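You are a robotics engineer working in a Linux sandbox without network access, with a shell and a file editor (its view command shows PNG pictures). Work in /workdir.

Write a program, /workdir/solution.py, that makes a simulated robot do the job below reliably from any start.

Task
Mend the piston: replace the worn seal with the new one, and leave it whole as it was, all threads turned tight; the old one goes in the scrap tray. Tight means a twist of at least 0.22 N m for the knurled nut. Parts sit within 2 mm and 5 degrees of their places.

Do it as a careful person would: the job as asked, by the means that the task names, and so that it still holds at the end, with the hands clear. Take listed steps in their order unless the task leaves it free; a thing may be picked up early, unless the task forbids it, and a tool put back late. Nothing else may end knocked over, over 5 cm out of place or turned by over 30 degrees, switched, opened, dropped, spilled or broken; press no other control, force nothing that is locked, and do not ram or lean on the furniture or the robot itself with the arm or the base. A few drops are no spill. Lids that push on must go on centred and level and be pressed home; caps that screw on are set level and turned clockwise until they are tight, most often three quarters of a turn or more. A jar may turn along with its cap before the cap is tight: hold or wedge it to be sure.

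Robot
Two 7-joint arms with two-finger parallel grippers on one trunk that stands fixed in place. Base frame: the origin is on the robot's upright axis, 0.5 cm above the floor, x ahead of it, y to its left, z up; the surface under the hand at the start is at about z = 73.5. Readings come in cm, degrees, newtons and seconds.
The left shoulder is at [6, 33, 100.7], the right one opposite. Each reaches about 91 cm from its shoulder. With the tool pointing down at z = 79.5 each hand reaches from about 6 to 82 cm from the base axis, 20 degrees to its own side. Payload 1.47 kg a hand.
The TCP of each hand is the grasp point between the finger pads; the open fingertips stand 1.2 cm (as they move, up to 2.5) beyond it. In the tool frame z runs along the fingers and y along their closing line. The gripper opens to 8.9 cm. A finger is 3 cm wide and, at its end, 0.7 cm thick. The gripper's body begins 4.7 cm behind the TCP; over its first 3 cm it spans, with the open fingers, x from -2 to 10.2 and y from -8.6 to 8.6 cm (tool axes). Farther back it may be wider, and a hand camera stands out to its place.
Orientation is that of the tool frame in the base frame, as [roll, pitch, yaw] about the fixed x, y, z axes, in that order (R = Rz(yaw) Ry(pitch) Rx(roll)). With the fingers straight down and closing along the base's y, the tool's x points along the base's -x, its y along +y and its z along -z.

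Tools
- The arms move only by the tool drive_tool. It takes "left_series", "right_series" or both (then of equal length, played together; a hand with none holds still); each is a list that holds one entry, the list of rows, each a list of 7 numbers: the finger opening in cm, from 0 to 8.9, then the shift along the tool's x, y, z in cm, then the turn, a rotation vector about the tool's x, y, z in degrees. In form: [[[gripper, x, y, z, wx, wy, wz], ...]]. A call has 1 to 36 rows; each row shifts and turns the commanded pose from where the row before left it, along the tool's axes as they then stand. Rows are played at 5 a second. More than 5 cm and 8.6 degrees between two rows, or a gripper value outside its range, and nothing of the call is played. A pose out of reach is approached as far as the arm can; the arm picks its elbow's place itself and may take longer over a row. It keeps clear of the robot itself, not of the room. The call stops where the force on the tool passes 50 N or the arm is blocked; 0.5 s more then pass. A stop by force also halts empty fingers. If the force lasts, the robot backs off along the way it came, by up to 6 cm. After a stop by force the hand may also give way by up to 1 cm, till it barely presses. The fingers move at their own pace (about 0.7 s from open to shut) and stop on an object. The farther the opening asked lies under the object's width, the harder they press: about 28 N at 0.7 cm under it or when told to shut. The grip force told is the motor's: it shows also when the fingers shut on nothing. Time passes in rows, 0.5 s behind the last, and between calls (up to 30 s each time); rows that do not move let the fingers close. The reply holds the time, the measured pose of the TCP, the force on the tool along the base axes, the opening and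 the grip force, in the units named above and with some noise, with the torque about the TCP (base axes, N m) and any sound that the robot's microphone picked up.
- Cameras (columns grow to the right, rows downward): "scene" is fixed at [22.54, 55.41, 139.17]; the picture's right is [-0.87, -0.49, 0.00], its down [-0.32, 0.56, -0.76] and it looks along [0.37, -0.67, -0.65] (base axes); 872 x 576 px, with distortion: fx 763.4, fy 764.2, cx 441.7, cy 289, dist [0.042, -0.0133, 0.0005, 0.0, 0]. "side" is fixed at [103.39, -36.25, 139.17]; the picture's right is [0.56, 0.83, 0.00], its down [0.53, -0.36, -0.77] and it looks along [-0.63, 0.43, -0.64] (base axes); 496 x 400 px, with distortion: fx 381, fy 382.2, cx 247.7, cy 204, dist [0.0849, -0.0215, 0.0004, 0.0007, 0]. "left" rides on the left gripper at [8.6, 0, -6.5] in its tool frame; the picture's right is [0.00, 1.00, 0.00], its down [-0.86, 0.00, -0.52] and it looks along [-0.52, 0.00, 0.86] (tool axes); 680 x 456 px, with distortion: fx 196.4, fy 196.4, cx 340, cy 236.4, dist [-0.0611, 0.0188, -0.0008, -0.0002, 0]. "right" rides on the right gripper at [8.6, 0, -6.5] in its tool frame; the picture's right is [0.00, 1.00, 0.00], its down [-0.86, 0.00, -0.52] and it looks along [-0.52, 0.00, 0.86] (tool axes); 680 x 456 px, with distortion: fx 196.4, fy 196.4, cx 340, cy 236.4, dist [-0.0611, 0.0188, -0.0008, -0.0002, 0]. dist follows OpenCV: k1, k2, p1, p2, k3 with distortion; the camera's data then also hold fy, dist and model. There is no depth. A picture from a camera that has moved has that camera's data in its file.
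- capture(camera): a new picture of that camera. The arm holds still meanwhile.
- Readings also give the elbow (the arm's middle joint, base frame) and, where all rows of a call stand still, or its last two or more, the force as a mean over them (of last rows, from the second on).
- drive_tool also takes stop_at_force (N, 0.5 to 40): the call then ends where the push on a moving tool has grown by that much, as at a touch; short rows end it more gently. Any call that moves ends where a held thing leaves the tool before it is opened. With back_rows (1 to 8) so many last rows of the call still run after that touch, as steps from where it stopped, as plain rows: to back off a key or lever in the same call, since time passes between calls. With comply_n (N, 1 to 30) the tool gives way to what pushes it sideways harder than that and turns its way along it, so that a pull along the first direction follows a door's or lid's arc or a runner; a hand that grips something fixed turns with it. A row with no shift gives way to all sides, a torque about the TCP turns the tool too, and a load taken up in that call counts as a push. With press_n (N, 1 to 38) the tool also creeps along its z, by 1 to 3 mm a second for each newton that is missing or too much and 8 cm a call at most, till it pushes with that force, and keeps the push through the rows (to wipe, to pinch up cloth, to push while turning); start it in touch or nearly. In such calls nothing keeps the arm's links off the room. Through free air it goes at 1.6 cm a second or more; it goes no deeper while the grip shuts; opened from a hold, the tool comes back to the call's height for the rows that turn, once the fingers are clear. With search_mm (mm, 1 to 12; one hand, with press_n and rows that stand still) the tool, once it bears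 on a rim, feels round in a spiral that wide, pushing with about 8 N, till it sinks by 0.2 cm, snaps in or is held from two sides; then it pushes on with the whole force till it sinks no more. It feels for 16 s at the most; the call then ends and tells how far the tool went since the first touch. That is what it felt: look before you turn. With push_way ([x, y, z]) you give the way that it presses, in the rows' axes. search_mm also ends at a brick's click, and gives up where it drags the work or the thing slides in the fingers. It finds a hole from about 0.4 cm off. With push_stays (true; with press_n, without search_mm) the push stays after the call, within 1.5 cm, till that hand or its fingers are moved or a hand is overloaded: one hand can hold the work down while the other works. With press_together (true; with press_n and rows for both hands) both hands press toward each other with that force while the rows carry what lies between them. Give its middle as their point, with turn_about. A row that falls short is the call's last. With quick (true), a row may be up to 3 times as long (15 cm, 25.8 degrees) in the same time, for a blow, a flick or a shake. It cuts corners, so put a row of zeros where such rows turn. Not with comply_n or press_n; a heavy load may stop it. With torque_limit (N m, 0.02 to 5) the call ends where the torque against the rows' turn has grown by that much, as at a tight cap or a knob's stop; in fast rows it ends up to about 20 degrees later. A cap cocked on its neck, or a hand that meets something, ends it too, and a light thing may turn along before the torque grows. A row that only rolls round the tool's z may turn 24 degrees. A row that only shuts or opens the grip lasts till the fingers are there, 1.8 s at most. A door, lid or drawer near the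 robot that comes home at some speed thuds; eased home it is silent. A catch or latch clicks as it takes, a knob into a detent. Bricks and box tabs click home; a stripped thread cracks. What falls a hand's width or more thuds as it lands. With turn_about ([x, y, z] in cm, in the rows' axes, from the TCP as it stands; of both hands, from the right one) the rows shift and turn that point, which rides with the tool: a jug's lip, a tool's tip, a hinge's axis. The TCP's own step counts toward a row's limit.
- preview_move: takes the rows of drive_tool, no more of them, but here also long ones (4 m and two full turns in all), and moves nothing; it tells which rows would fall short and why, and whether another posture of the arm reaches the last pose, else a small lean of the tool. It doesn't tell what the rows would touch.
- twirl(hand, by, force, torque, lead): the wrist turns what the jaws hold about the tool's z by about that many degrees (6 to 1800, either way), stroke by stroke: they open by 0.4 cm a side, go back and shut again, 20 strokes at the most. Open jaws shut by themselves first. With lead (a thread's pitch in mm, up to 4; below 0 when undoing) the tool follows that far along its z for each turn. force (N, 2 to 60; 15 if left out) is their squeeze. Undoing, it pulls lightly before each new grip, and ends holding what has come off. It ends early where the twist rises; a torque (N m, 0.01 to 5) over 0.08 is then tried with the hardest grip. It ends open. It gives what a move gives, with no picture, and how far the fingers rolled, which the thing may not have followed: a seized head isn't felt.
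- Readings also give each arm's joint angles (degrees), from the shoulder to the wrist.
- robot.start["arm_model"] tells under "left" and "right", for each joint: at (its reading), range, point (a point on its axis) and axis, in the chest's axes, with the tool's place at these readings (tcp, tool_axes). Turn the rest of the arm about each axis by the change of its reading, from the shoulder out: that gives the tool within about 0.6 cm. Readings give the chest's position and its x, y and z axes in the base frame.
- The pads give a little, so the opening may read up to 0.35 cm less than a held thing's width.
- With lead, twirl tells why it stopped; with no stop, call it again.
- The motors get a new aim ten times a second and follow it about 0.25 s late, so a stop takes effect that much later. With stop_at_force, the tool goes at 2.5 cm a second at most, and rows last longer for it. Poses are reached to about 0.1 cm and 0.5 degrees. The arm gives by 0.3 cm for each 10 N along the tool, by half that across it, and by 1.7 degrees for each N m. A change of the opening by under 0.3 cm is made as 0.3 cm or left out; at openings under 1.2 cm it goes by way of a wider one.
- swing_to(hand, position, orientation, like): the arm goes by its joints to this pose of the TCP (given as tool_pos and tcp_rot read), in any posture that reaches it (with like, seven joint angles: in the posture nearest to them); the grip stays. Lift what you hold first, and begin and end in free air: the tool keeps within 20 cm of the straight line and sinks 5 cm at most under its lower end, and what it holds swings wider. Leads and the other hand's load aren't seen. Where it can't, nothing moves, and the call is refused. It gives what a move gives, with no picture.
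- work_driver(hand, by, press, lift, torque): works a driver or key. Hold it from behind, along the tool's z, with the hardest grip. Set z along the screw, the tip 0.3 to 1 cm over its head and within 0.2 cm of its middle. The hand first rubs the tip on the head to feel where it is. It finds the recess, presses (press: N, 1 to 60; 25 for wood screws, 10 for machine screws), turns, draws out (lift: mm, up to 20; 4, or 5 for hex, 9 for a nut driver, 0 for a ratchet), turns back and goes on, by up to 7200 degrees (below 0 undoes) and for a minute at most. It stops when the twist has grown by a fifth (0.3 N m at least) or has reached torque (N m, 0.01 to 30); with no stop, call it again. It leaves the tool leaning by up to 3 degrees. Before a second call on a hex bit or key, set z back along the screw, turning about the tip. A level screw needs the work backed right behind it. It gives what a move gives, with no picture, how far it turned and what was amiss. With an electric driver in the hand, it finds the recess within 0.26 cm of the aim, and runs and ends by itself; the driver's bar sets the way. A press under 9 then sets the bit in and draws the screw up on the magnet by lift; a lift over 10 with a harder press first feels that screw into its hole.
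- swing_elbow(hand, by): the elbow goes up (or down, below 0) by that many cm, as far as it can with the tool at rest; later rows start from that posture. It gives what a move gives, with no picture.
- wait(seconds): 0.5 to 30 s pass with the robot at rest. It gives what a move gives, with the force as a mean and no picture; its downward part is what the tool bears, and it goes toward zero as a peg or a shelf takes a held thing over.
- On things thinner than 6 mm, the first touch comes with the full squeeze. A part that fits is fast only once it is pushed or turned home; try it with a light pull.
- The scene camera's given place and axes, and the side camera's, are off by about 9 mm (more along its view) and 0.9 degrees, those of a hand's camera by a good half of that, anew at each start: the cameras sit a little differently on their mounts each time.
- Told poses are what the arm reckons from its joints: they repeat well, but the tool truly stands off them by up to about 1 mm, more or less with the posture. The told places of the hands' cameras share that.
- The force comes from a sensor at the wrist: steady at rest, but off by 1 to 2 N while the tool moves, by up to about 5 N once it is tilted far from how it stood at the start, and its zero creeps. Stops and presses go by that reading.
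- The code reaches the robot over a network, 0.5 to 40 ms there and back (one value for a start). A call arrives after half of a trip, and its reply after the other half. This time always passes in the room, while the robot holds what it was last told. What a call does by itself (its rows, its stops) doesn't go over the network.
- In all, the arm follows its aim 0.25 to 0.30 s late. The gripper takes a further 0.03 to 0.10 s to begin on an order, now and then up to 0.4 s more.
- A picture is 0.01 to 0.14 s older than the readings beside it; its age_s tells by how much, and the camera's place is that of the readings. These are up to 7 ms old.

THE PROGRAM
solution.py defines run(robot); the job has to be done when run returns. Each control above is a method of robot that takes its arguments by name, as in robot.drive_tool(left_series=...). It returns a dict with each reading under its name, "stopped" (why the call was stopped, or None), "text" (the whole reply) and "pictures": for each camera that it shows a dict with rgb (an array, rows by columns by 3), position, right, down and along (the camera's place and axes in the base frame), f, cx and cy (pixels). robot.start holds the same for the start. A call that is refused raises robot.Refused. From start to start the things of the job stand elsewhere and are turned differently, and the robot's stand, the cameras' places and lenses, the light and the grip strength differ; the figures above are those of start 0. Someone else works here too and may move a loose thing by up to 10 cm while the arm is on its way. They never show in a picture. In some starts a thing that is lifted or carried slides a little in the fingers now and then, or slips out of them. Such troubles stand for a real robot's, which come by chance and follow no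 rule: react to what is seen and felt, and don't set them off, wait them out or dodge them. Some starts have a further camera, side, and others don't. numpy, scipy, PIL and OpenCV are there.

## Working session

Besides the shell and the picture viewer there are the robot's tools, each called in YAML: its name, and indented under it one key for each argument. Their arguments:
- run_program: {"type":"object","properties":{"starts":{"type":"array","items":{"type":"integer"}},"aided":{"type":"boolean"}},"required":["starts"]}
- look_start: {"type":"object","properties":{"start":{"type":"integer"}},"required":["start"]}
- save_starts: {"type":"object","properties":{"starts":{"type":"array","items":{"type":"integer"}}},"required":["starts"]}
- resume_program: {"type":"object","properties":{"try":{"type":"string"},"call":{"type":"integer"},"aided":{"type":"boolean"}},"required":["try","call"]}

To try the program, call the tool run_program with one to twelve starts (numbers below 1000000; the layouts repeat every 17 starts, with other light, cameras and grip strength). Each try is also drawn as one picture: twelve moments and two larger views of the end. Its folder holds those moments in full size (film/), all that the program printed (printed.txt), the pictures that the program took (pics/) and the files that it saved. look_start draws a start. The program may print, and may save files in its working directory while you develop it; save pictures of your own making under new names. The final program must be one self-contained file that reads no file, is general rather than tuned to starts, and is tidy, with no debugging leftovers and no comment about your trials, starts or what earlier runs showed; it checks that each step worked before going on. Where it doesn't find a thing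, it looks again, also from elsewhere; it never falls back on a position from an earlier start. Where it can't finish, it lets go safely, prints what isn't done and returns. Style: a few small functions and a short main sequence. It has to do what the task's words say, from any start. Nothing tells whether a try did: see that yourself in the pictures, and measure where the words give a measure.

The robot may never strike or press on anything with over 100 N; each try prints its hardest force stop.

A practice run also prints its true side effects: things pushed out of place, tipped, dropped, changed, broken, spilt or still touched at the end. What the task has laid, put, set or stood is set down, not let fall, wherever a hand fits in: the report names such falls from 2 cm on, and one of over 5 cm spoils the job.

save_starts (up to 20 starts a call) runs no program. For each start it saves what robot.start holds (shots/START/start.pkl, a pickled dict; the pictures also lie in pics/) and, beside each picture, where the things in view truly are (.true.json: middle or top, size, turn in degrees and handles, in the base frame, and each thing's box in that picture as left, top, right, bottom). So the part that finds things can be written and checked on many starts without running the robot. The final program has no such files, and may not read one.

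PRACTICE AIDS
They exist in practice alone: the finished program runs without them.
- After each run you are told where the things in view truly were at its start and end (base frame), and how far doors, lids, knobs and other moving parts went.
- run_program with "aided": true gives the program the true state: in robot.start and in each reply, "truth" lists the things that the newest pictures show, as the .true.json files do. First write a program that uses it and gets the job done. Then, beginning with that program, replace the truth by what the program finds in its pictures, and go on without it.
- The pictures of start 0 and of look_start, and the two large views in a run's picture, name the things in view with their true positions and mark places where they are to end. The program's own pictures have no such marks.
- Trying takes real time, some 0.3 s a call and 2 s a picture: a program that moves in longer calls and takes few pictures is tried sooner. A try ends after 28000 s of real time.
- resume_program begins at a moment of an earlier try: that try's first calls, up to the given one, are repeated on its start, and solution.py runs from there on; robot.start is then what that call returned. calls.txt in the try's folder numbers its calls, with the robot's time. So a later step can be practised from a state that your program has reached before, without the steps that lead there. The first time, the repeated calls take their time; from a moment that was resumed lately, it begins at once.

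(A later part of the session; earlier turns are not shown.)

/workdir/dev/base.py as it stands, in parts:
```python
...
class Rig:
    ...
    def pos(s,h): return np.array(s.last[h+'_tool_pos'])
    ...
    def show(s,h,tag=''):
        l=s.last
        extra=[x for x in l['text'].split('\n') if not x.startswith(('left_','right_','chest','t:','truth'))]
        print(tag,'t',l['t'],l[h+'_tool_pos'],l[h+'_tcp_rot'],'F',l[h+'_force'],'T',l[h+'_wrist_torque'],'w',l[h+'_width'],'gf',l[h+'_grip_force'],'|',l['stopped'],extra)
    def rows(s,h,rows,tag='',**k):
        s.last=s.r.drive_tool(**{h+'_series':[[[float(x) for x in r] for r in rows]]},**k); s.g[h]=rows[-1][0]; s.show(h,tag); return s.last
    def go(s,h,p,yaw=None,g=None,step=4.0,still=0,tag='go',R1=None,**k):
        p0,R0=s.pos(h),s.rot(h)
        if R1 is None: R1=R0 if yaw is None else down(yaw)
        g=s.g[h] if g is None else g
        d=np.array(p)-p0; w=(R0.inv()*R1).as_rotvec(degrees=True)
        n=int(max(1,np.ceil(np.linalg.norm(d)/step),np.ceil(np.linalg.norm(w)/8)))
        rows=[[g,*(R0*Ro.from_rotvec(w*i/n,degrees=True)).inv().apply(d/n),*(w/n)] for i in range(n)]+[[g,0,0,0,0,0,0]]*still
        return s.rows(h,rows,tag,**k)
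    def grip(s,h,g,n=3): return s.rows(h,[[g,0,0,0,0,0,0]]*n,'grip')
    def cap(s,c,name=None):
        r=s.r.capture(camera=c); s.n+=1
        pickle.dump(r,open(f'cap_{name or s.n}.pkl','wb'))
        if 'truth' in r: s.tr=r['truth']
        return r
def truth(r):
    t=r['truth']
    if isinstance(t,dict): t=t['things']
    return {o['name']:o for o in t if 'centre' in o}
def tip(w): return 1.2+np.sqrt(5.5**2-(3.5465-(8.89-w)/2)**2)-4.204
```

run_program:
  starts: [0]
  aided: true

```text
start 0: the program ran to its end; ended at 78 s after 16 calls; force stops 0; side effects: none; picture: runs/002_start0/film.png
truly, at the start (base frame, cm): filler piston middle [55.8, 4.9, 79.5], turned -83.0 degrees; seal middle [58.2, -18.9, 74.5], turned -94.0 degrees; guide ring middle [55.8, 4.9, 83.1], turned -83.0 degrees; end plate middle [55.8, 4.9, 84.2], turned -83.0 degrees; knurled nut middle [55.8, 4.9, 85.6], turned -83.0 degrees; worn seal middle [55.8, 4.9, 81.9], turned -83.0 degrees; scrap tray top [54.3, 19.8, 73.9], turned -83.0 degrees; service tray middle [58.2, -18.9, 74.1], turned -94.0 degrees; scrap tray middle [54.3, 19.8, 75.0], turned -83.0 degrees
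truly, at the end (base frame, cm): filler piston middle [55.8, 4.9, 79.5], turned -83.0 degrees; seal middle [58.2, -18.9, 74.5], turned -94.0 degrees; guide ring middle [55.8, 4.9, 83.1], turned -83.0 degrees; end plate middle [55.8, 4.9, 84.2], turned -83.0 degrees; knurled nut middle [55.8, 4.9, 85.9], turned -72.0 degrees; worn seal middle [55.8, 4.9, 81.9], turned -83.0 degrees; scrap tray top [54.3, 19.8, 73.9], turned -83.0 degrees; scrap tray middle [54.3, 19.8, 75.0], turned -83.0 degrees; service tray middle [58.2, -18.9, 74.1], turned -94.0 degrees; piston leaflet middle [87.0, 3.7, 86.8], turned -78.0 degrees
ow a turn about the tool's z of: [350.0, -30.0]"]
grip t 15.5 [55.82, 4.95, 87.44] [179.9, 0.0, -180.0] F [-1.0, 2.3, 0.0] T [0.21, 0.08, 0.1] w 3.35 gf 27.4 | None ["right joints allow a turn about the tool's z of: [350.0, -30.0]"]
twirl t 78.2 [55.67, 4.96, 87.77] [179.9, 0.0, -170.4] F [0.2, 0.1, -0.2] T [-0.02, 0.03, 0.0] w 5.08 gf 0.0 | None ['fingers rolled: -730.0', 'strokes: 5']
t: 78.2
left_tool_pos: [35.03, 30.0, 111.98]
left_tcp_rot: [180.0, -0.1, 179.9]
left_force: [0.0, 0.1, -0.5]
left_mean force: [-0.05, 0.07, -0.47]
left_wrist_torque: [-0.02, 0.01, 0.0]
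left_width: 8.88
left_grip_force: 0.0
left_joint angles: [45.5, -40.0, -24.5, 122.1, -15.5, 95.1, -155.2]
left_elbow: [-3.08, 45.3, 126.18]
right_tool_pos: [55.67, 4.96, 87.77]
right_tcp_rot: [179.9, 0.0, -170.4]
right_force: [0.2, 0.1, -0.2]
right_mean force: [0.24, 0.15, -0.16]
right_wrist_torque: [-0.02, 0.03, 0.0]
right_width: 5.08
right_grip_force: 0.0
right_joint angles: [24.0, 36.1, 18.0, 83.1, -11.8, 62.6, -145.4]
right_elbow: [24.81, -22.91, 121.41]
chest position: [0.01, -0.01, 100.69]
chest axes: [[1.0, 0.0, 0.0], [0.0, 1.0, 0.0], [0.0, 0.0, 1.0]]
fingers rolled: -730.0
strokes: 5
{'filler piston': {'name': 'filler piston', 'centre': [55.8, 4.9, 79.5], 'size': [13.0, 13.0, 11.9], 'yaw': -83.0, 'tilt': 0, 'foot_top_z': [73.5, 85.4]}, 'seal': {'name': 'seal', 'centre': [58.2, -18.9, 74.5], 'size': [5.2, 5.2, 1.2], 'yaw': -94.0, 'tilt': 0, 'foot_top_z': [73.9, 75.1]}, 'guide ring': {'name': 'guide ring', 'centre': [55.8, 4.9, 83.1], 'size': [5.1, 5.1, 1.2], 'yaw': -83.0, 'tilt': 0, 'foot_top_z': [82.5, 83.7]}, 'end plate': {'name': 'end plate', 'centre': [55.8, 4.9, 84.2], 'size': [4.8, 4.8, 1.0], 'yaw': -83.0, 'tilt': 0, 'foot_top_z': [83.7, 84.7]}, 'knurled nut': {'name': 'knurled nut', 'centre': [55.8, 4.9, 85.9], 'size': [3.4, 3.4, 1.8], 'yaw': -72.0, 'tilt': 0, 'foot_top_z': [85.0, 86.8]}, 'worn seal': {'name': 'worn seal', 'centre': [55.8, 4.9, 81.9], 'size': [5.2, 5.2, 1.2], 'yaw': -83.0, 'tilt': 0, 'foot_top_z': [81.3, 82.5]}, 'scrap tray': {'name': 'scrap tray', 'centre': [54.3, 19.8, 75.0], 'size': [13.0, 13.0, 3.0], 'yaw': -83.0, 'tilt': 0, 'foot_top_z': [73.5, 76.5]}, 'service tray': {'name': 'service tray', 'centre': [58.2, -18.9, 74.1], 'size': [22.0, 26.0, 1.2], 'yaw': -94.0, 'tilt': 0, 'foot_top_z': [73.5, 74.7]}, 'piston leaflet': {'name': 'piston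 leaflet', 'centre': [87.0, 3.7, 86.8], 'size': [42.0, 19.3, 26.5], 'yaw': -78.0, 'tilt': 0, 'foot_top_z': [73.5, 100.1]}}
```

```bash
cd /workdir; ls -R runs/002_start0; cat runs/002_start0/calls.txt | cut -c1-200; head -60 runs/002_start0/printed.txt | cut -c1-400
```

```text
runs/002_start0:
calls.txt
cap_1.pkl
cap_2.pkl
cap_3.pkl
cap_4.pkl
cap_5.pkl
cap_6.pkl
film
film.png
pics
printed.txt
solution.py

runs/002_start0/film:
00_0s.png
01_6s.png
02_6s.png
03_12s.png
04_12s.png
05_16s.png
06_16s.png
07_78s.png
08_78s.png
09_78s.png
10_78s.png
11_78s.png

runs/002_start0/pics:
000_left.json
000_left.png
000_right.json
000_right.png
000_scene.json
000_scene.png
000_side.json
000_side.png
003_right.json
003_right.png
012_right.json
012_right.png
014_right.json
014_right.png
015_scene.json
015_scene.png
018_right.json
018_right.png
019_scene.json
019_scene.png
1 1.4 s drive_tool
2 3.9 s drive_tool
3 4.0 s capture
4 5.7 s drive_tool
5 8.3 s drive_tool
6 9.4 s drive_tool
7 10.2 s drive_tool
8 11.7 s drive_tool
9 13.9 s drive_tool
10 13.9 s capture
11 15.5 s drive_tool
12 15.5 s capture
13 15.6 s capture
14 78.2 s twirl
15 78.2 s capture
16 78.3 s capture
['stopped', 'text', 't', 'left_tool_pos', 'left_tcp_rot', 'left_force', 'left_wrist_torque', 'left_width', 'left_grip_force', 'left_joint angles', 'left_elbow', 'right_tool_pos', 'right_tcp_rot', 'right_force', 'right_wrist_torque', 'right_width', 'right_grip_force', 'right_joint angles', 'right_elbow', 'chest position', 'chest axes', 'truth', 'pictures', 'arm_model']
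go t 1.4 [35.01, 30.04, 111.93] [-179.9, -0.1, 179.9] F [0.1, -0.2, -0.4] T [0.03, 0.01, 0.0] w 8.88 gf 0.2 | None ["left joints allow a turn about the tool's z of: [90.0, -360.0]"]
go t 3.9 [55.76, 4.98, 96.46] [180.0, 0.0, -179.9] F [0.0, 0.2, 0.3] T [-0.04, 0.01, -0.01] w 8.88 gf 0.1 | None ["right joints allow a turn about the tool's z of: [340.0, -30.0]"]
t: 3.9
left_tool_pos: [35.03, 30.0, 111.97]
left_tcp_rot: [180.0, -0.1, 179.9]
left_force: [0.1, -0.2, -0.4]
left_mean force: [0.05, -0.23, -0.37]
left_wrist_torque: [0.03, 0.01, 0.0]
left_width: 8.88
left_grip_force: 0.0
left_joint angles: [45.5, -40.0, -24.5, 122.1, -15.5, 95.1, -155.2]
left_elbow: [-3.08, 45.3, 126.18]
right_tool_pos: [55.76, 4.98, 96.46]
right_tcp_rot: [180.0, 0.0, -179.9]
right_force: [0.0, 0.2, 0.3]
right_mean force: [0.29, 0.4, -0.02]
right_wrist_torque: [-0.04, 0.01, -0.01]
right_width: 8.88
right_grip_force: 0.1
right_joint angles: [59.9, 35.8, -33.7, 73.1, 19.6, 76.8, -153.4]
right_elbow: [18.91, -16.61, 121.88]
right joints allow a turn about the tool's z of: [340.0, -30.0]
chest position: [0.01, -0.01, 100.69]
chest axes: [[1.0, 0.0, 0.0], [0.0, 1.0, 0.0], [0.0, 0.0, 1.0]] [] ['stopped', 'text', 't', 'left_tool_pos', 'left_tcp_rot', 'left_force', 'left_mean force', 'left_wrist_torque', 'left_width', 'left_grip_force', 'left_joint angles', 'left_elbow', 'right_tool_pos', 'right_tcp_rot', 'right_force', 'right_mean force', 'right_wrist_torque', 'right_width', 'right_grip_force', 'right_joint angles', 'rig
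go t 5.7 [55.85, 4.83, 90.49] [180.0, -0.1, -179.8] F [-0.1, -0.2, 0.1] T [0.02, -0.02, -0.01] w 0.0 gf 22.8 | None ["right joints allow a turn about the tool's z of: [350.0, -30.0]"]
touch t 8.3 [55.87, 4.82, 88.92] [180.0, -0.1, -179.8] F [0.5, 0.2, 0.5] T [-0.03, 0.06, 0.0] w 0.0 gf 22.2 | stopped in row 10 (right hand): the force on the tool changed by as much as was asked; the commanded pose now lies on the row's line, as far along as the tool got ["right joints allow a turn about the tool's z of: [350.0, -30.0]", "stopped in row 10 (right hand): the force on the tool chan
still t 9.4 [55.87, 4.82, 88.92] [180.0, -0.1, -179.8] F [0.4, 0.2, 0.1] T [-0.02, 0.06, 0.0] w 0.0 gf 22.9 | None ["right joints allow a turn about the tool's z of: [350.0, -30.0]"]
go t 10.2 [55.7, 4.89, 90.41] [-180.0, -0.1, 179.6] F [-0.1, -0.1, -0.3] T [0.02, 0.0, -0.01] w 0.0 gf 22.9 | None ["right joints allow a turn about the tool's z of: [350.0, -30.0]"]
grip t 11.7 [55.7, 4.95, 90.5] [179.8, 0.2, 179.7] F [0.0, 0.2, 0.1] T [-0.03, 0.02, 0.0] w 5.51 gf 0.1 | None ["right joints allow a turn about the tool's z of: [350.0, -30.0]"]
go t 13.9 [55.82, 4.87, 87.41] [-179.9, -0.2, -179.8] F [0.0, 0.1, 0.0] T [-0.02, 0.01, -0.01] w 5.51 gf 0.0 | None ["right joints allow a turn about the tool's z of: [350.0, -30.0]"]
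grip t 15.5 [55.82, 4.95, 87.44] [179.9, 0.0, -180.0] F [-1.0, 2.3, 0.0] T [0.21, 0.08, 0.1] w 3.35 gf 27.4 | None ["right joints allow a turn about the tool's z of: [350.0, -30.0]"]
twirl t 78.2 [55.67, 4.96, 87.77] [179.9, 0.0, -170.4] F [0.2, 0.1, -0.2] T [-0.02, 0.03, 0.0] w 5.08 gf 0.0 | None ['fingers rolled: -730.0', 'strokes: 5']
t: 78.2
left_tool_pos: [35.03, 30.0, 111.98]
left_tcp_rot: [180.0, -0.1, 179.9]
left_force: [0.0, 0.1, -0.5]
left_mean force: [-0.05, 0.07, -0.47]
left_wrist_torque: [-0.02, 0.01, 0.0]
left_width: 8.88
left_grip_force: 0.0
left_joint angles: [45.5, -40.0, -24.5, 122.1, -15.5, 95.1, -155.2]
left_elbow: [-3.08, 45.3, 126.18]
right_tool_pos: [55.67, 4.96, 87.77]
right_tcp_rot: [179.9, 0.0, -170.4]
right_force: [0.2, 0.1, -0.2]
right_mean force: [0.24, 0.15, -0.16]
right_wrist_torque: [-0.02, 0.03, 0.0]
right_width: 5.08
right_grip_force: 0.0
right_joint angles: [24.0, 36.1, 18.0, 83.1, -11.8, 62.6, -145.4]
right_elbow: [24.81, -22.91, 121.41]
chest position: [0.01, -0.01, 100.69]
chest axes: [[1.0, 0.0, 0.0], [0.0, 1.0, 0.0], [0.0, 0.0, 1.0]]
fingers rolled: -730.0
strokes: 5
{'filler piston': {'name': 'filler piston', 'centre': [55.8, 4.9, 79.5], 'size': [13.0, 13.0, 11.9], 'yaw': -83.0, 'tilt': 0, 'foot_top_z': [73.5, 85.4]}, 'seal': {'name': 'seal', 'centre': [58.2, -18.9, 74.5], 'size': [5.2, 5.2, 1.2], 'yaw': -94.0, 'tilt': 0, 'foot_top_z': [73.9, 75.1]}, 'guide ring': {'name': 'guide ring', 'centre': [55.8, 4.9, 83.1], 'size': [5.1, 5.1, 1.2], 'yaw': -83.0, 'tilt
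```

View /workdir/runs/002_start0/film.png

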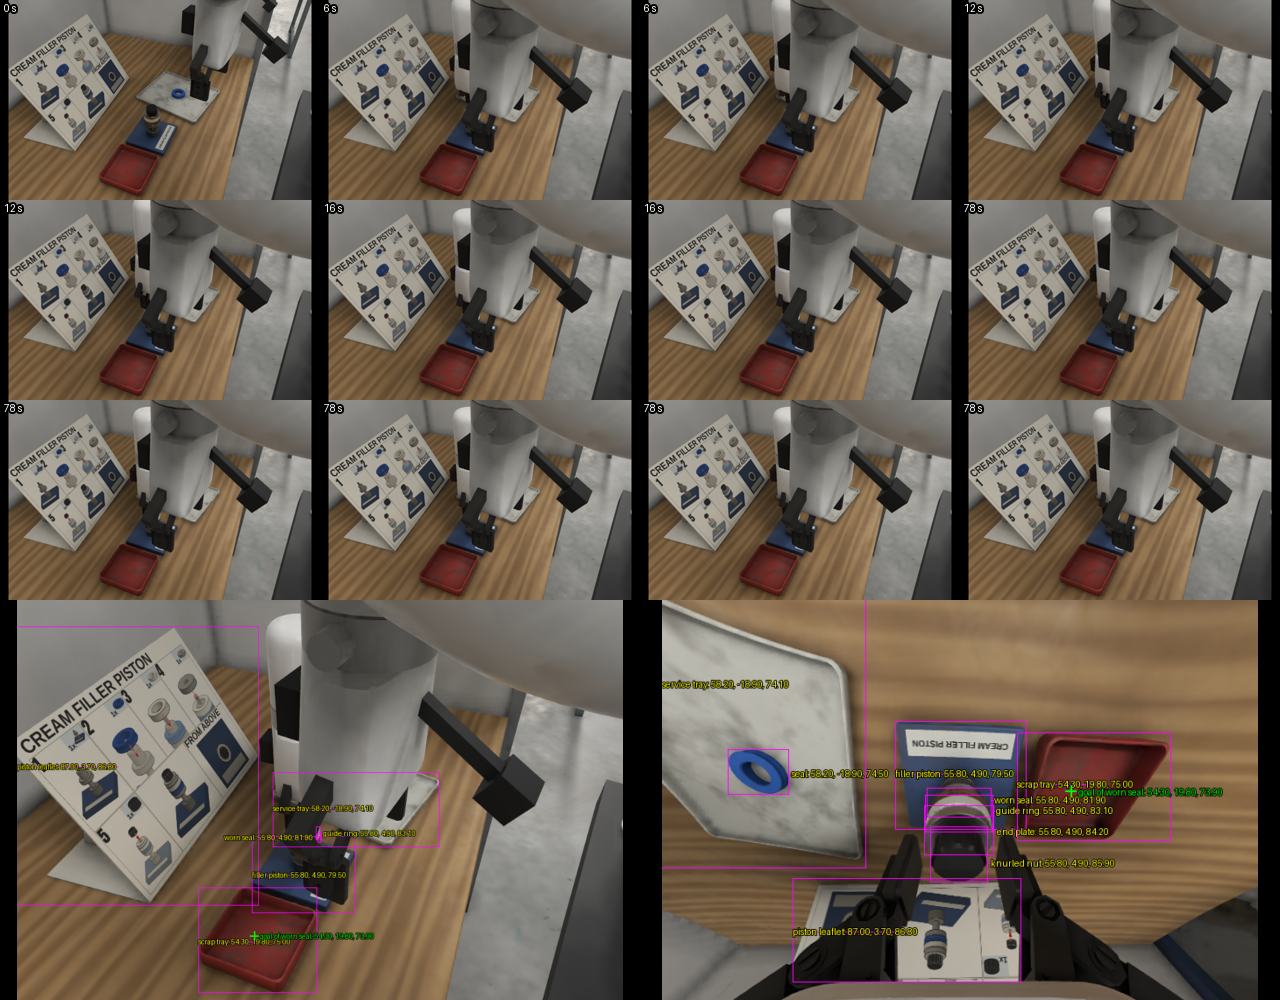

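```bash
cd /workdir; sed -i "s/'left_','right_','chest','t:','truth'/'left','right','chest','t:','truth','stopped'/" dev/base.py; cat > dev/e2.py <<'EOF'
def tr(s,h):
    r=s.cap(h); print({k:(o['centre'],o['yaw'],o['tilt']) for k,o in truth(r).items() if 'tray' not in k and 'leaf' not in k})
def run(robot):
    s=Rig(robot); h='right'; c=np.array([55.8,4.9]); z0=73.5
    for i in range(4):
        s.last=robot.twirl(hand=h,by=-1800,force=30,lead=-1.5); s.show(h,'twirl')
        tr(s,h)
        if s.last['stopped']: break
    s.g[h]=2.6
    p=s.pos(h)
    s.go(h,p+[0,0,3],step=0.5,stop_at_force=10,still=2); tr(s,h)
    s.go(h,[52,-13,90],0); tr(s,h)
    s.go(h,[52,-13,78],0)
    s.go(h,[52,-13,76],0,step=0.2,stop_at_force=3); s.grip(h,5.5); tr(s,h)
    s.go(h,[52,-13,91],0)
    for name,d,zb,spot in (('plate',4.8,83.7,[51,-23]),('ring',5.1,82.5,[65,-14]),('worn',5.2,81.3,[54.3,19.8])):
        print(name)
        s.go(h,[*c,91],0,g=d+1.4,still=2); tr(s,h)
        s.go(h,[*c,zb+0.25+tip(d)],0,step=1,stop_at_force=5,still=2); tr(s,h)
        s.grip(h,d-0.8); tr(s,h)
        for i in range(4):
            s.rows(h,[[d-0.8,0,0,-0.15,0,0,0]]*2,'pull')
        s.go(h,[*c,91],0,step=0.3,stop_at_force=35,still=2); tr(s,h)
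        s.go(h,[*spot,91],0,still=2); tr(s,h); s.cap('scene')
        s.go(h,[*spot,78],0)
        s.go(h,[*spot,76],0,step=0.2,stop_at_force=3); s.grip(h,d+1.4); tr(s,h)
        s.go(h,[*spot,91],0)
    s.go(h,[*c,91],0,still=2); tr(s,h)
    s.go(h,[*c,85],0,still=2); tr(s,h)
    s.go(h,[*c,91],0,still=2)
EOF
cat dev/base.py dev/e2.py > solution.py
```

```text
(no output)
```

resume_program:
  try: "002_start0"
  call: 14
  aided: true

```text
start 0: the program ran to its end; ended at 231 s after 76 calls; force stops 0; side effects: none; picture: runs/003_start0/film.png
truly, at the start (base frame, cm): filler piston middle [55.8, 4.9, 79.5], turned -83.0 degrees; seal middle [58.2, -18.9, 74.5], turned -94.0 degrees; guide ring middle [55.8, 4.9, 83.1], turned -83.0 degrees; end plate middle [55.8, 4.9, 84.2], turned -83.0 degrees; knurled nut middle [55.8, 4.9, 85.6], turned -83.0 degrees; worn seal middle [55.8, 4.9, 81.9], turned -83.0 degrees; scrap tray top [54.3, 19.8, 73.9], turned -83.0 degrees; service tray middle [58.2, -18.9, 74.1], turned -94.0 degrees; scrap tray middle [54.3, 19.8, 75.0], turned -83.0 degrees
truly, at the end (base frame, cm): filler piston middle [55.5, 4.6, 79.5], turned -83.0 degrees; seal middle [58.2, -18.9, 74.5], turned -94.0 degrees; guide ring middle [64.9, -14.2, 74.5], turned -83.0 degrees; end plate middle [50.9, -23.0, 74.4], turned -83.0 degrees; knurled nut middle [52.1, -13.1, 74.8], turned -80.0 degrees; worn seal middle [54.2, 19.7, 74.5], turned -82.0 degrees; scrap tray top [54.3, 19.8, 73.9], turned -83.0 degrees; scrap tray middle [54.3, 19.8, 75.0], turned -83.0 degrees; service tray middle [58.2, -18.9, 74.1], turned -94.0 degrees; piston leaflet middle [87.0, 3.7, 86.8], turned -78.0 degrees
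ller piston': ([55.5, 4.6, 79.5], -83.0, 0), 'seal': ([58.2, -18.9, 74.5], -94.0, 0), 'guide ring': ([64.9, -14.2, 74.5], -83.0, 0), 'end plate': ([50.9, -23.0, 74.4], -83.0, 0), 'knurled nut': ([52.1, -13.1, 74.8], -80.0, 0), 'worn seal': ([55.8, 5.0, 90.3], -83.0, 1)}
go t 218.2 [54.36, 18.57, 91.14] [180.0, 0.2, -180.0] F [-0.1, 0.9, -0.1] T [-0.15, -0.02, -0.01] w 5.16 gf 28.0 | None []
{'filler piston': ([55.5, 4.6, 79.5], -83.0, 0), 'seal': ([58.2, -18.9, 74.5], -94.0, 0), 'guide ring': ([64.9, -14.2, 74.5], -83.0, 0), 'end plate': ([50.9, -23.0, 74.4], -83.0, 0), 'knurled nut': ([52.1, -13.1, 74.8], -80.0, 0), 'worn seal': ([54.3, 18.5, 89.3], -83.0, 0)}
go t 219.8 [54.26, 19.86, 78.02] [-179.9, 0.1, -179.9] F [-0.5, 0.2, -0.3] T [-0.03, -0.07, 0.0] w 5.16 gf 27.1 | None []
go t 222.8 [54.3, 19.76, 76.4] [179.7, -0.2, -179.9] F [-0.3, 0.1, 0.4] T [-0.04, -0.04, -0.02] w 5.16 gf 26.9 | stopped in row 11 (right hand): the force on the tool changed by as much as was asked; the commanded pose now lies on the row's line, as far along as the tool got []
grip t 225.0 [54.16, 19.82, 76.28] [179.7, -0.2, -179.9] F [0.0, 0.1, 0.2] T [-0.02, 0.0, -0.02] w 6.56 gf 0.0 | None []
{'filler piston': ([55.5, 4.6, 79.5], -83.0, 0), 'seal': ([58.2, -18.9, 74.5], -94.0, 0), 'guide ring': ([64.9, -14.2, 74.5], -83.0, 0), 'end plate': ([50.9, -23.0, 74.4], -83.0, 0), 'knurled nut': ([52.1, -13.1, 74.8], -80.0, 0), 'worn seal': ([54.2, 19.7, 74.5], -82.0, 0)}
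go t 226.4 [54.25, 19.74, 87.46] [179.9, 0.0, -180.0] F [0.2, 0.4, -0.1] T [-0.08, 0.03, -0.01] w 6.56 gf 0.0 | None []
go t 228.4 [55.81, 4.88, 91.05] [-179.9, -0.1, 180.0] F [-0.2, 0.3, -0.1] T [-0.06, -0.03, -0.02] w 6.56 gf 0.0 | None []
{'filler piston': ([55.5, 4.6, 79.5], -83.0, 0), 'seal': ([58.2, -18.9, 74.5], -94.0, 0), 'guide ring': ([64.9, -14.2, 74.5], -83.0, 0), 'end plate': ([50.9, -23.0, 74.4], -83.0, 0), 'knurled nut': ([52.1, -13.1, 74.8], -80.0, 0), 'worn seal': ([54.2, 19.7, 74.5], -82.0, 0)}
go t 229.8 [55.8, 4.9, 84.95] [180.0, 0.1, -180.0] F [-0.3, 0.2, 0.0] T [-0.03, -0.04, -0.01] w 6.56 gf 0.1 | None []
{'filler piston': ([55.5, 4.6, 79.5], -83.0, 0), 'seal': ([58.2, -18.9, 74.5], -94.0, 0), 'guide ring': ([64.9, -14.2, 74.5], -83.0, 0), 'end plate': ([50.9, -23.0, 74.4], -83.0, 0), 'knurled nut': ([52.1, -13.1, 74.8], -80.0, 0), 'worn seal': ([54.2, 19.7, 74.5], -82.0, 0)}
go t 231.2 [55.79, 4.89, 91.05] [180.0, 0.1, -180.0] F [-0.2, 0.2, 0.3] T [-0.05, -0.02, -0.01] w 6.56 gf 0.0 | None []
```

```bash
cd /workdir; python3 - <<'EOF'
import re
for l in open('runs/003_start0/printed.txt'):
    if l.startswith('{'):
        d=eval(l); 
        try: print('    ',{k:v for k,v in d.items() if prev.get(k)!=v})
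        except NameError: pass
        prev=d
    else: print(l.rstrip().replace('the force on the tool changed by as much as was asked; the commanded pose now lies on the row\'s line, as far along as the tool got','touch')[:300])
EOF
ls runs/003_start0/pics | grep png | tr '\n' ' '
```

```text
twirl t 138.3 [55.6, 4.97, 88.7] [-179.8, 0.1, -150.1] F [0.0, -0.1, -0.2] T [0.02, 0.01, -0.03] w 3.35 gf 27.0 | it has come off its thread and is still held ['fingers rolled: -740.0', 'strokes: 5']
go t 140.5 [55.65, 4.97, 91.66] [-179.8, 0.1, -150.1] F [0.3, 0.5, -0.3] T [-0.08, 0.04, -0.02] w 3.35 gf 28.1 | None []
     {'knurled nut': ([55.7, 4.9, 89.7], -51.0, 0)}
go t 142.2 [51.99, -13.03, 89.92] [-179.8, -0.1, 179.8] F [-0.3, 0.1, 0.0] T [-0.02, -0.05, -0.01] w 3.35 gf 27.6 | None []
     {'knurled nut': ([52.1, -13.1, 88.0], -81.0, 1)}
go t 143.5 [51.99, -12.93, 78.03] [179.9, 0.1, -179.7] F [0.0, 0.3, -0.1] T [-0.04, 0.0, -0.02] w 3.35 gf 27.9 | None []
go t 146.0 [52.07, -13.02, 76.79] [179.9, 0.1, -179.7] F [0.0, 0.2, 0.2] T [-0.06, -0.01, -0.01] w 3.35 gf 27.8 | stopped in row 10 (right hand): touch []
grip t 147.3 [52.07, -13.02, 76.79] [179.9, 0.1, -179.7] F [-0.1, 0.2, 0.1] T [-0.03, -0.01, -0.02] w 5.43 gf 0.0 | None []
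     {'knurled nut': ([52.1, -13.1, 74.8], -80.0, 0)}
go t 148.7 [51.9, -13.01, 90.94] [179.9, 0.2, 179.8] F [0.2, 0.3, 0.0] T [-0.06, 0.03, -0.02] w 5.43 gf 0.1 | None []
plate
go t 150.7 [55.9, 4.91, 90.9] [-179.9, -0.2, 179.8] F [0.0, 0.1, 0.0] T [-0.02, 0.01, -0.02] w 6.16 gf 0.1 | None []
     {}
go t 153.5 [55.82, 4.93, 86.3] [-179.9, -0.2, -179.7] F [-0.2, 0.3, 0.1] T [-0.05, -0.03, -0.01] w 6.16 gf 0.1 | None []
     {}
grip t 155.4 [55.82, 4.93, 86.32] [180.0, -0.2, -179.7] F [-0.1, 0.3, 0.1] T [-0.06, 0.0, -0.01] w 4.75 gf 27.9 | None []
     {'end plate': ([55.8, 4.8, 84.2], -83.0, 0)}
pull t 156.4 [55.82, 4.92, 86.59] [-179.9, -0.2, -179.7] F [0.1, 0.6, -1.3] T [-0.06, 0.02, -0.02] w 4.75 gf 27.8 | None []
pull t 157.3 [55.81, 4.91, 86.84] [180.0, -0.2, -179.7] F [-0.2, 0.2, -1.1] T [-0.04, -0.03, -0.02] w 4.75 gf 27.4 | None []
pull t 158.3 [55.81, 4.92, 87.16] [180.0, -0.2, -179.7] F [0.1, 0.0, -1.6] T [-0.01, 0.01, -0.01] w 4.75 gf 27.4 | None []
pull t 159.3 [55.79, 4.91, 87.43] [-179.9, -0.2, -179.7] F [0.0, 0.1, -1.3] T [-0.03, 0.0, -0.02] w 4.75 gf 27.8 | None []
go t 162.6 [55.8, 4.9, 91.12] [-180.0, -0.1, 179.8] F [-0.1, 0.3, -1.1] T [-0.05, -0.02, -0.02] w 4.75 gf 27.4 | None []
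     {'end plate': ([55.8, 4.8, 89.0], -83.0, 0)}
go t 165.2 [50.96, -23.04, 90.87] [-180.0, 0.0, 179.8] F [0.1, 0.4, -1.3] T [-0.07, 0.01, -0.02] w 4.75 gf 28.0 | None []
     {'end plate': ([50.9, -23.1, 88.8], -83.0, 0)}
go t 166.6 [51.13, -22.85, 78.01] [180.0, 0.1, 179.9] F [-0.1, 0.0, -1.0] T [-0.01, -0.01, -0.01] w 4.75 gf 27.6 | None []
go t 169.2 [50.99, -22.96, 76.51] [180.0, 0.1, 179.9] F [0.5, 0.7, 0.3] T [-0.06, 0.03, -0.02] w 4.75 gf 27.9 | stopped in row 10 (right hand): touch []
grip t 170.6 [50.99, -22.96, 76.51] [-180.0, 0.1, -179.6] F [0.0, 0.2, 0.3] T [-0.04, 0.01, -0.02] w 6.21 gf 0.1 | None []
     {'end plate': ([50.9, -23.0, 74.4], -83.0, 0)}
go t 172.0 [50.95, -23.1, 91.0] [179.8, 0.1, 179.9] F [0.2, 0.0, -0.3] T [-0.02, 0.02, -0.02] w 6.21 gf 0.0 | None []
ring
go t 174.5 [55.82, 4.89, 90.94] [-179.9, -0.1, 179.8] F [0.1, 0.5, 0.2] T [-0.07, 0.02, -0.02] w 6.48 gf 0.0 | None []
     {}
go t 177.9 [55.9, 4.89, 84.99] [-180.0, -0.1, 179.8] F [0.0, 0.1, 0.0] T [-0.03, 0.0, -0.01] w 6.48 gf 0.1 | None []
     {}
grip t 179.8 [55.88, 4.94, 85.06] [-180.0, -0.1, 179.8] F [0.4, 0.5, 0.4] T [-0.02, -0.01, -0.02] w 5.05 gf 27.6 | None []
     {}
pull t 180.8 [55.88, 4.94, 85.31] [-180.0, -0.1, 179.8] F [-0.3, 0.3, -0.2] T [-0.05, -0.04, -0.02] w 5.05 gf 27.1 | None []
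pull t 181.8 [55.89, 4.95, 85.62] [-180.0, -0.1, 179.8] F [0.1, 0.1, -0.2] T [-0.02, 0.01, -0.02] w 5.05 gf 27.1 | None []
pull t 182.7 [55.88, 4.94, 85.93] [-180.0, -0.1, 179.8] F [0.0, 0.0, -0.5] T [-0.01, 0.0, -0.02] w 5.05 gf 27.7 | None []
pull t 183.7 [55.89, 4.93, 86.22] [-180.0, -0.1, 179.8] F [0.0, 0.4, -0.4] T [-0.06, -0.01, -0.02] w 5.05 gf 27.4 | None []
go t 187.8 [55.76, 4.88, 91.04] [179.9, -0.1, -179.7] F [-0.1, 0.7, -0.4] T [-0.11, -0.02, -0.02] w 5.05 gf 27.1 | None []
     {'guide ring': ([55.6, 4.8, 89.1], -82.0, 0)}
go t 190.0 [64.89, -14.0, 91.0] [-179.9, 0.4, 179.9] F [-0.3, 0.5, -0.2] T [-0.08, -0.05, -0.02] w 5.05 gf 26.9 | None []
     {'guide ring': ([64.7, -14.1, 89.1], -83.0, 0)}
go t 191.6 [64.95, -13.92, 77.99] [-179.9, 0.1, -180.0] F [0.0, 0.2, -0.5] T [-0.04, 0.02, -0.01] w 5.05 gf 28.0 | None []
go t 194.2 [65.05, -14.07, 76.45] [179.7, -0.2, 179.9] F [-0.1, 0.4, 0.4] T [-0.07, 0.01, -0.02] w 5.05 gf 27.5 | stopped in row 10 (right hand): touch []
grip t 195.6 [65.06, -14.08, 76.45] [179.7, -0.2, 179.9] F [0.0, 0.3, 0.3] T [-0.04, 0.0, -0.01] w 6.45 gf 0.0 | None []
     {'guide ring': ([64.9, -14.2, 74.5], -83.0, 0)}
go t 197.7 [64.93, -13.89, 90.97] [-179.9, 0.0, -180.0] F [-0.1, 0.2, 0.0] T [-0.04, -0.02, -0.02] w 6.45 gf 0.1 | None []
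worn
go t 200.7 [55.75, 4.79, 91.03] [-179.9, 0.0, -180.0] F [0.1, 0.2, 0.2] T [-0.04, 0.02, -0.01] w 6.45 gf 0.0 | None []
     {}
go t 204.5 [55.83, 4.88, 83.75] [-179.8, -0.1, -180.0] F [-0.2, 0.0, 0.2] T [-0.01, -0.04, -0.02] w 6.45 gf 0.0 | None []
     {}
grip t 206.4 [55.87, 4.97, 83.79] [-180.0, 0.0, -180.0] F [-0.8, 2.5, 0.1] T [0.08, 0.0, -0.05] w 5.16 gf 27.8 | None []
     {}
pull t 207.4 [55.87, 4.96, 83.79] [179.9, 0.0, 180.0] F [0.9, 4.4, -3.2] T [-0.01, -0.07, -0.04] w 5.16 gf 27.2 | None []
pull t 208.4 [55.87, 4.96, 83.79] [179.9, -0.1, 180.0] F [2.8, 6.1, -7.9] T [0.08, -0.11, -0.03] w 5.16 gf 27.6 | None []
pull t 209.3 [55.81, 4.89, 83.82] [-180.0, -0.2, -180.0] F [3.4, 6.7, -11.6] T [0.04, -0.11, -0.02] w 5.16 gf 27.7 | None []
pull t 210.3 [55.73, 4.77, 83.86] [-179.8, -0.4, 180.0] F [2.6, 5.0, -14.5] T [0.06, -0.13, -0.03] w 5.16 gf 26.8 | None []
go t 216.0 [55.85, 5.04, 92.16] [179.7, 0.6, -180.0] F [-0.1, 0.4, -0.2] T [-0.07, -0.01, -0.02] w 5.16 gf 27.5 | None []
     {'filler piston': ([55.5, 4.6, 79.5], -83.0, 0), 'worn seal': ([55.8, 5.0, 90.3], -83.0, 1)}
go t 218.2 [54.36, 18.57, 91.14] [180.0, 0.2, -180.0] F [-0.1, 0.9, -0.1] T [-0.15, -0.02, -0.01] w 5.16 gf 28.0 | None []
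     {'worn seal': ([54.3, 18.5, 89.3], -83.0, 0)}
go t 219.8 [54.26, 19.86, 78.02] [-179.9, 0.1, -179.9] F [-0.5, 0.2, -0.3] T [-0.03, -0.07, 0.0] w 5.16 gf 27.1 | None []
go t 222.8 [54.3, 19.76, 76.4] [179.7, -0.2, -179.9] F [-0.3, 0.1, 0.4] T [-0.04, -0.04, -0.02] w 5.16 gf 26.9 | stopped in row 11 (right hand): touch []
grip t 225.0 [54.16, 19.82, 76.28] [179.7, -0.2, -179.9] F [0.0, 0.1, 0.2] T [-0.02, 0.0, -0.02] w 6.56 gf 0.0 | None []
     {'worn seal': ([54.2, 19.7, 74.5], -82.0, 0)}
go t 226.4 [54.25, 19.74, 87.46] [179.9, 0.0, -180.0] F [0.2, 0.4, -0.1] T [-0.08, 0.03, -0.01] w 6.56 gf 0.0 | None []
go t 228.4 [55.81, 4.88, 91.05] [-179.9, -0.1, 180.0] F [-0.2, 0.3, -0.1] T [-0.06, -0.03, -0.02] w 6.56 gf 0.0 | None []
     {}
go t 229.8 [55.8, 4.9, 84.95] [180.0, 0.1, -180.0] F [-0.3, 0.2, 0.0] T [-0.03, -0.04, -0.01] w 6.56 gf 0.1 | None []
     {}
go t 231.2 [55.79, 4.89, 91.05] [180.0, 0.1, -180.0] F [-0.2, 0.2, 0.3] T [-0.05, -0.02, -0.01] w 6.56 gf 0.0 | None []
021_right.png 023_right.png 025_right.png 030_right.png 033_right.png 035_right.png 038_right.png 044_right.png 047_right.png 048_scene.png 052_right.png 056_right.png 058_right.png 060_right.png 067_right.png 069_right.png 070_scene.png 074_right.png 078_right.png 080_right.png 082_right.png 089_right.png 091_right.png 092_scene.png 096_right.png 099_right.png 101_right.png 
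```

```bash
cd /workdir; cat > dev/mont.py <<'EOF'
import sys,cv2,numpy as np
def mont(files,out,cols=3,crop=None,sc=1.0):
    ims=[]
    for f in files:
        im=cv2.imread(f) if isinstance(f,str) else f
        if crop: im=im[crop[1]:crop[3],crop[0]:crop[2]]
        im=cv2.resize(im,None,fx=sc,fy=sc,interpolation=cv2.INTER_CUBIC if sc>1 else cv2.INTER_AREA)
        if isinstance(f,str): cv2.putText(im,f.split('/')[-1][:-4],(5,20),0,0.6,(0,255,255),1)
        ims.append(im)
    H=max(i.shape[0] for i in ims);W=max(i.shape[1] for i in ims)
    ims=[cv2.copyMakeBorder(i,0,H-i.shape[0],0,W-i.shape[1],0) for i in ims]
    while len(ims)%cols: ims.append(ims[0]*0)
    cv2.imwrite(out,np.vstack([np.hstack(ims[i:i+cols]) for i in range(0,len(ims),cols)]))
if __name__=='__main__':
    mont(sys.argv[1:],'tmp/a.png')
EOF
P=runs/003_start0/pics; python3 dev/mont.py runs/002_start0/pics/003_right.png $P/{023,030,033,044,056,067,074,078,089,099,101}_right.png
```

```text
(no output)
```

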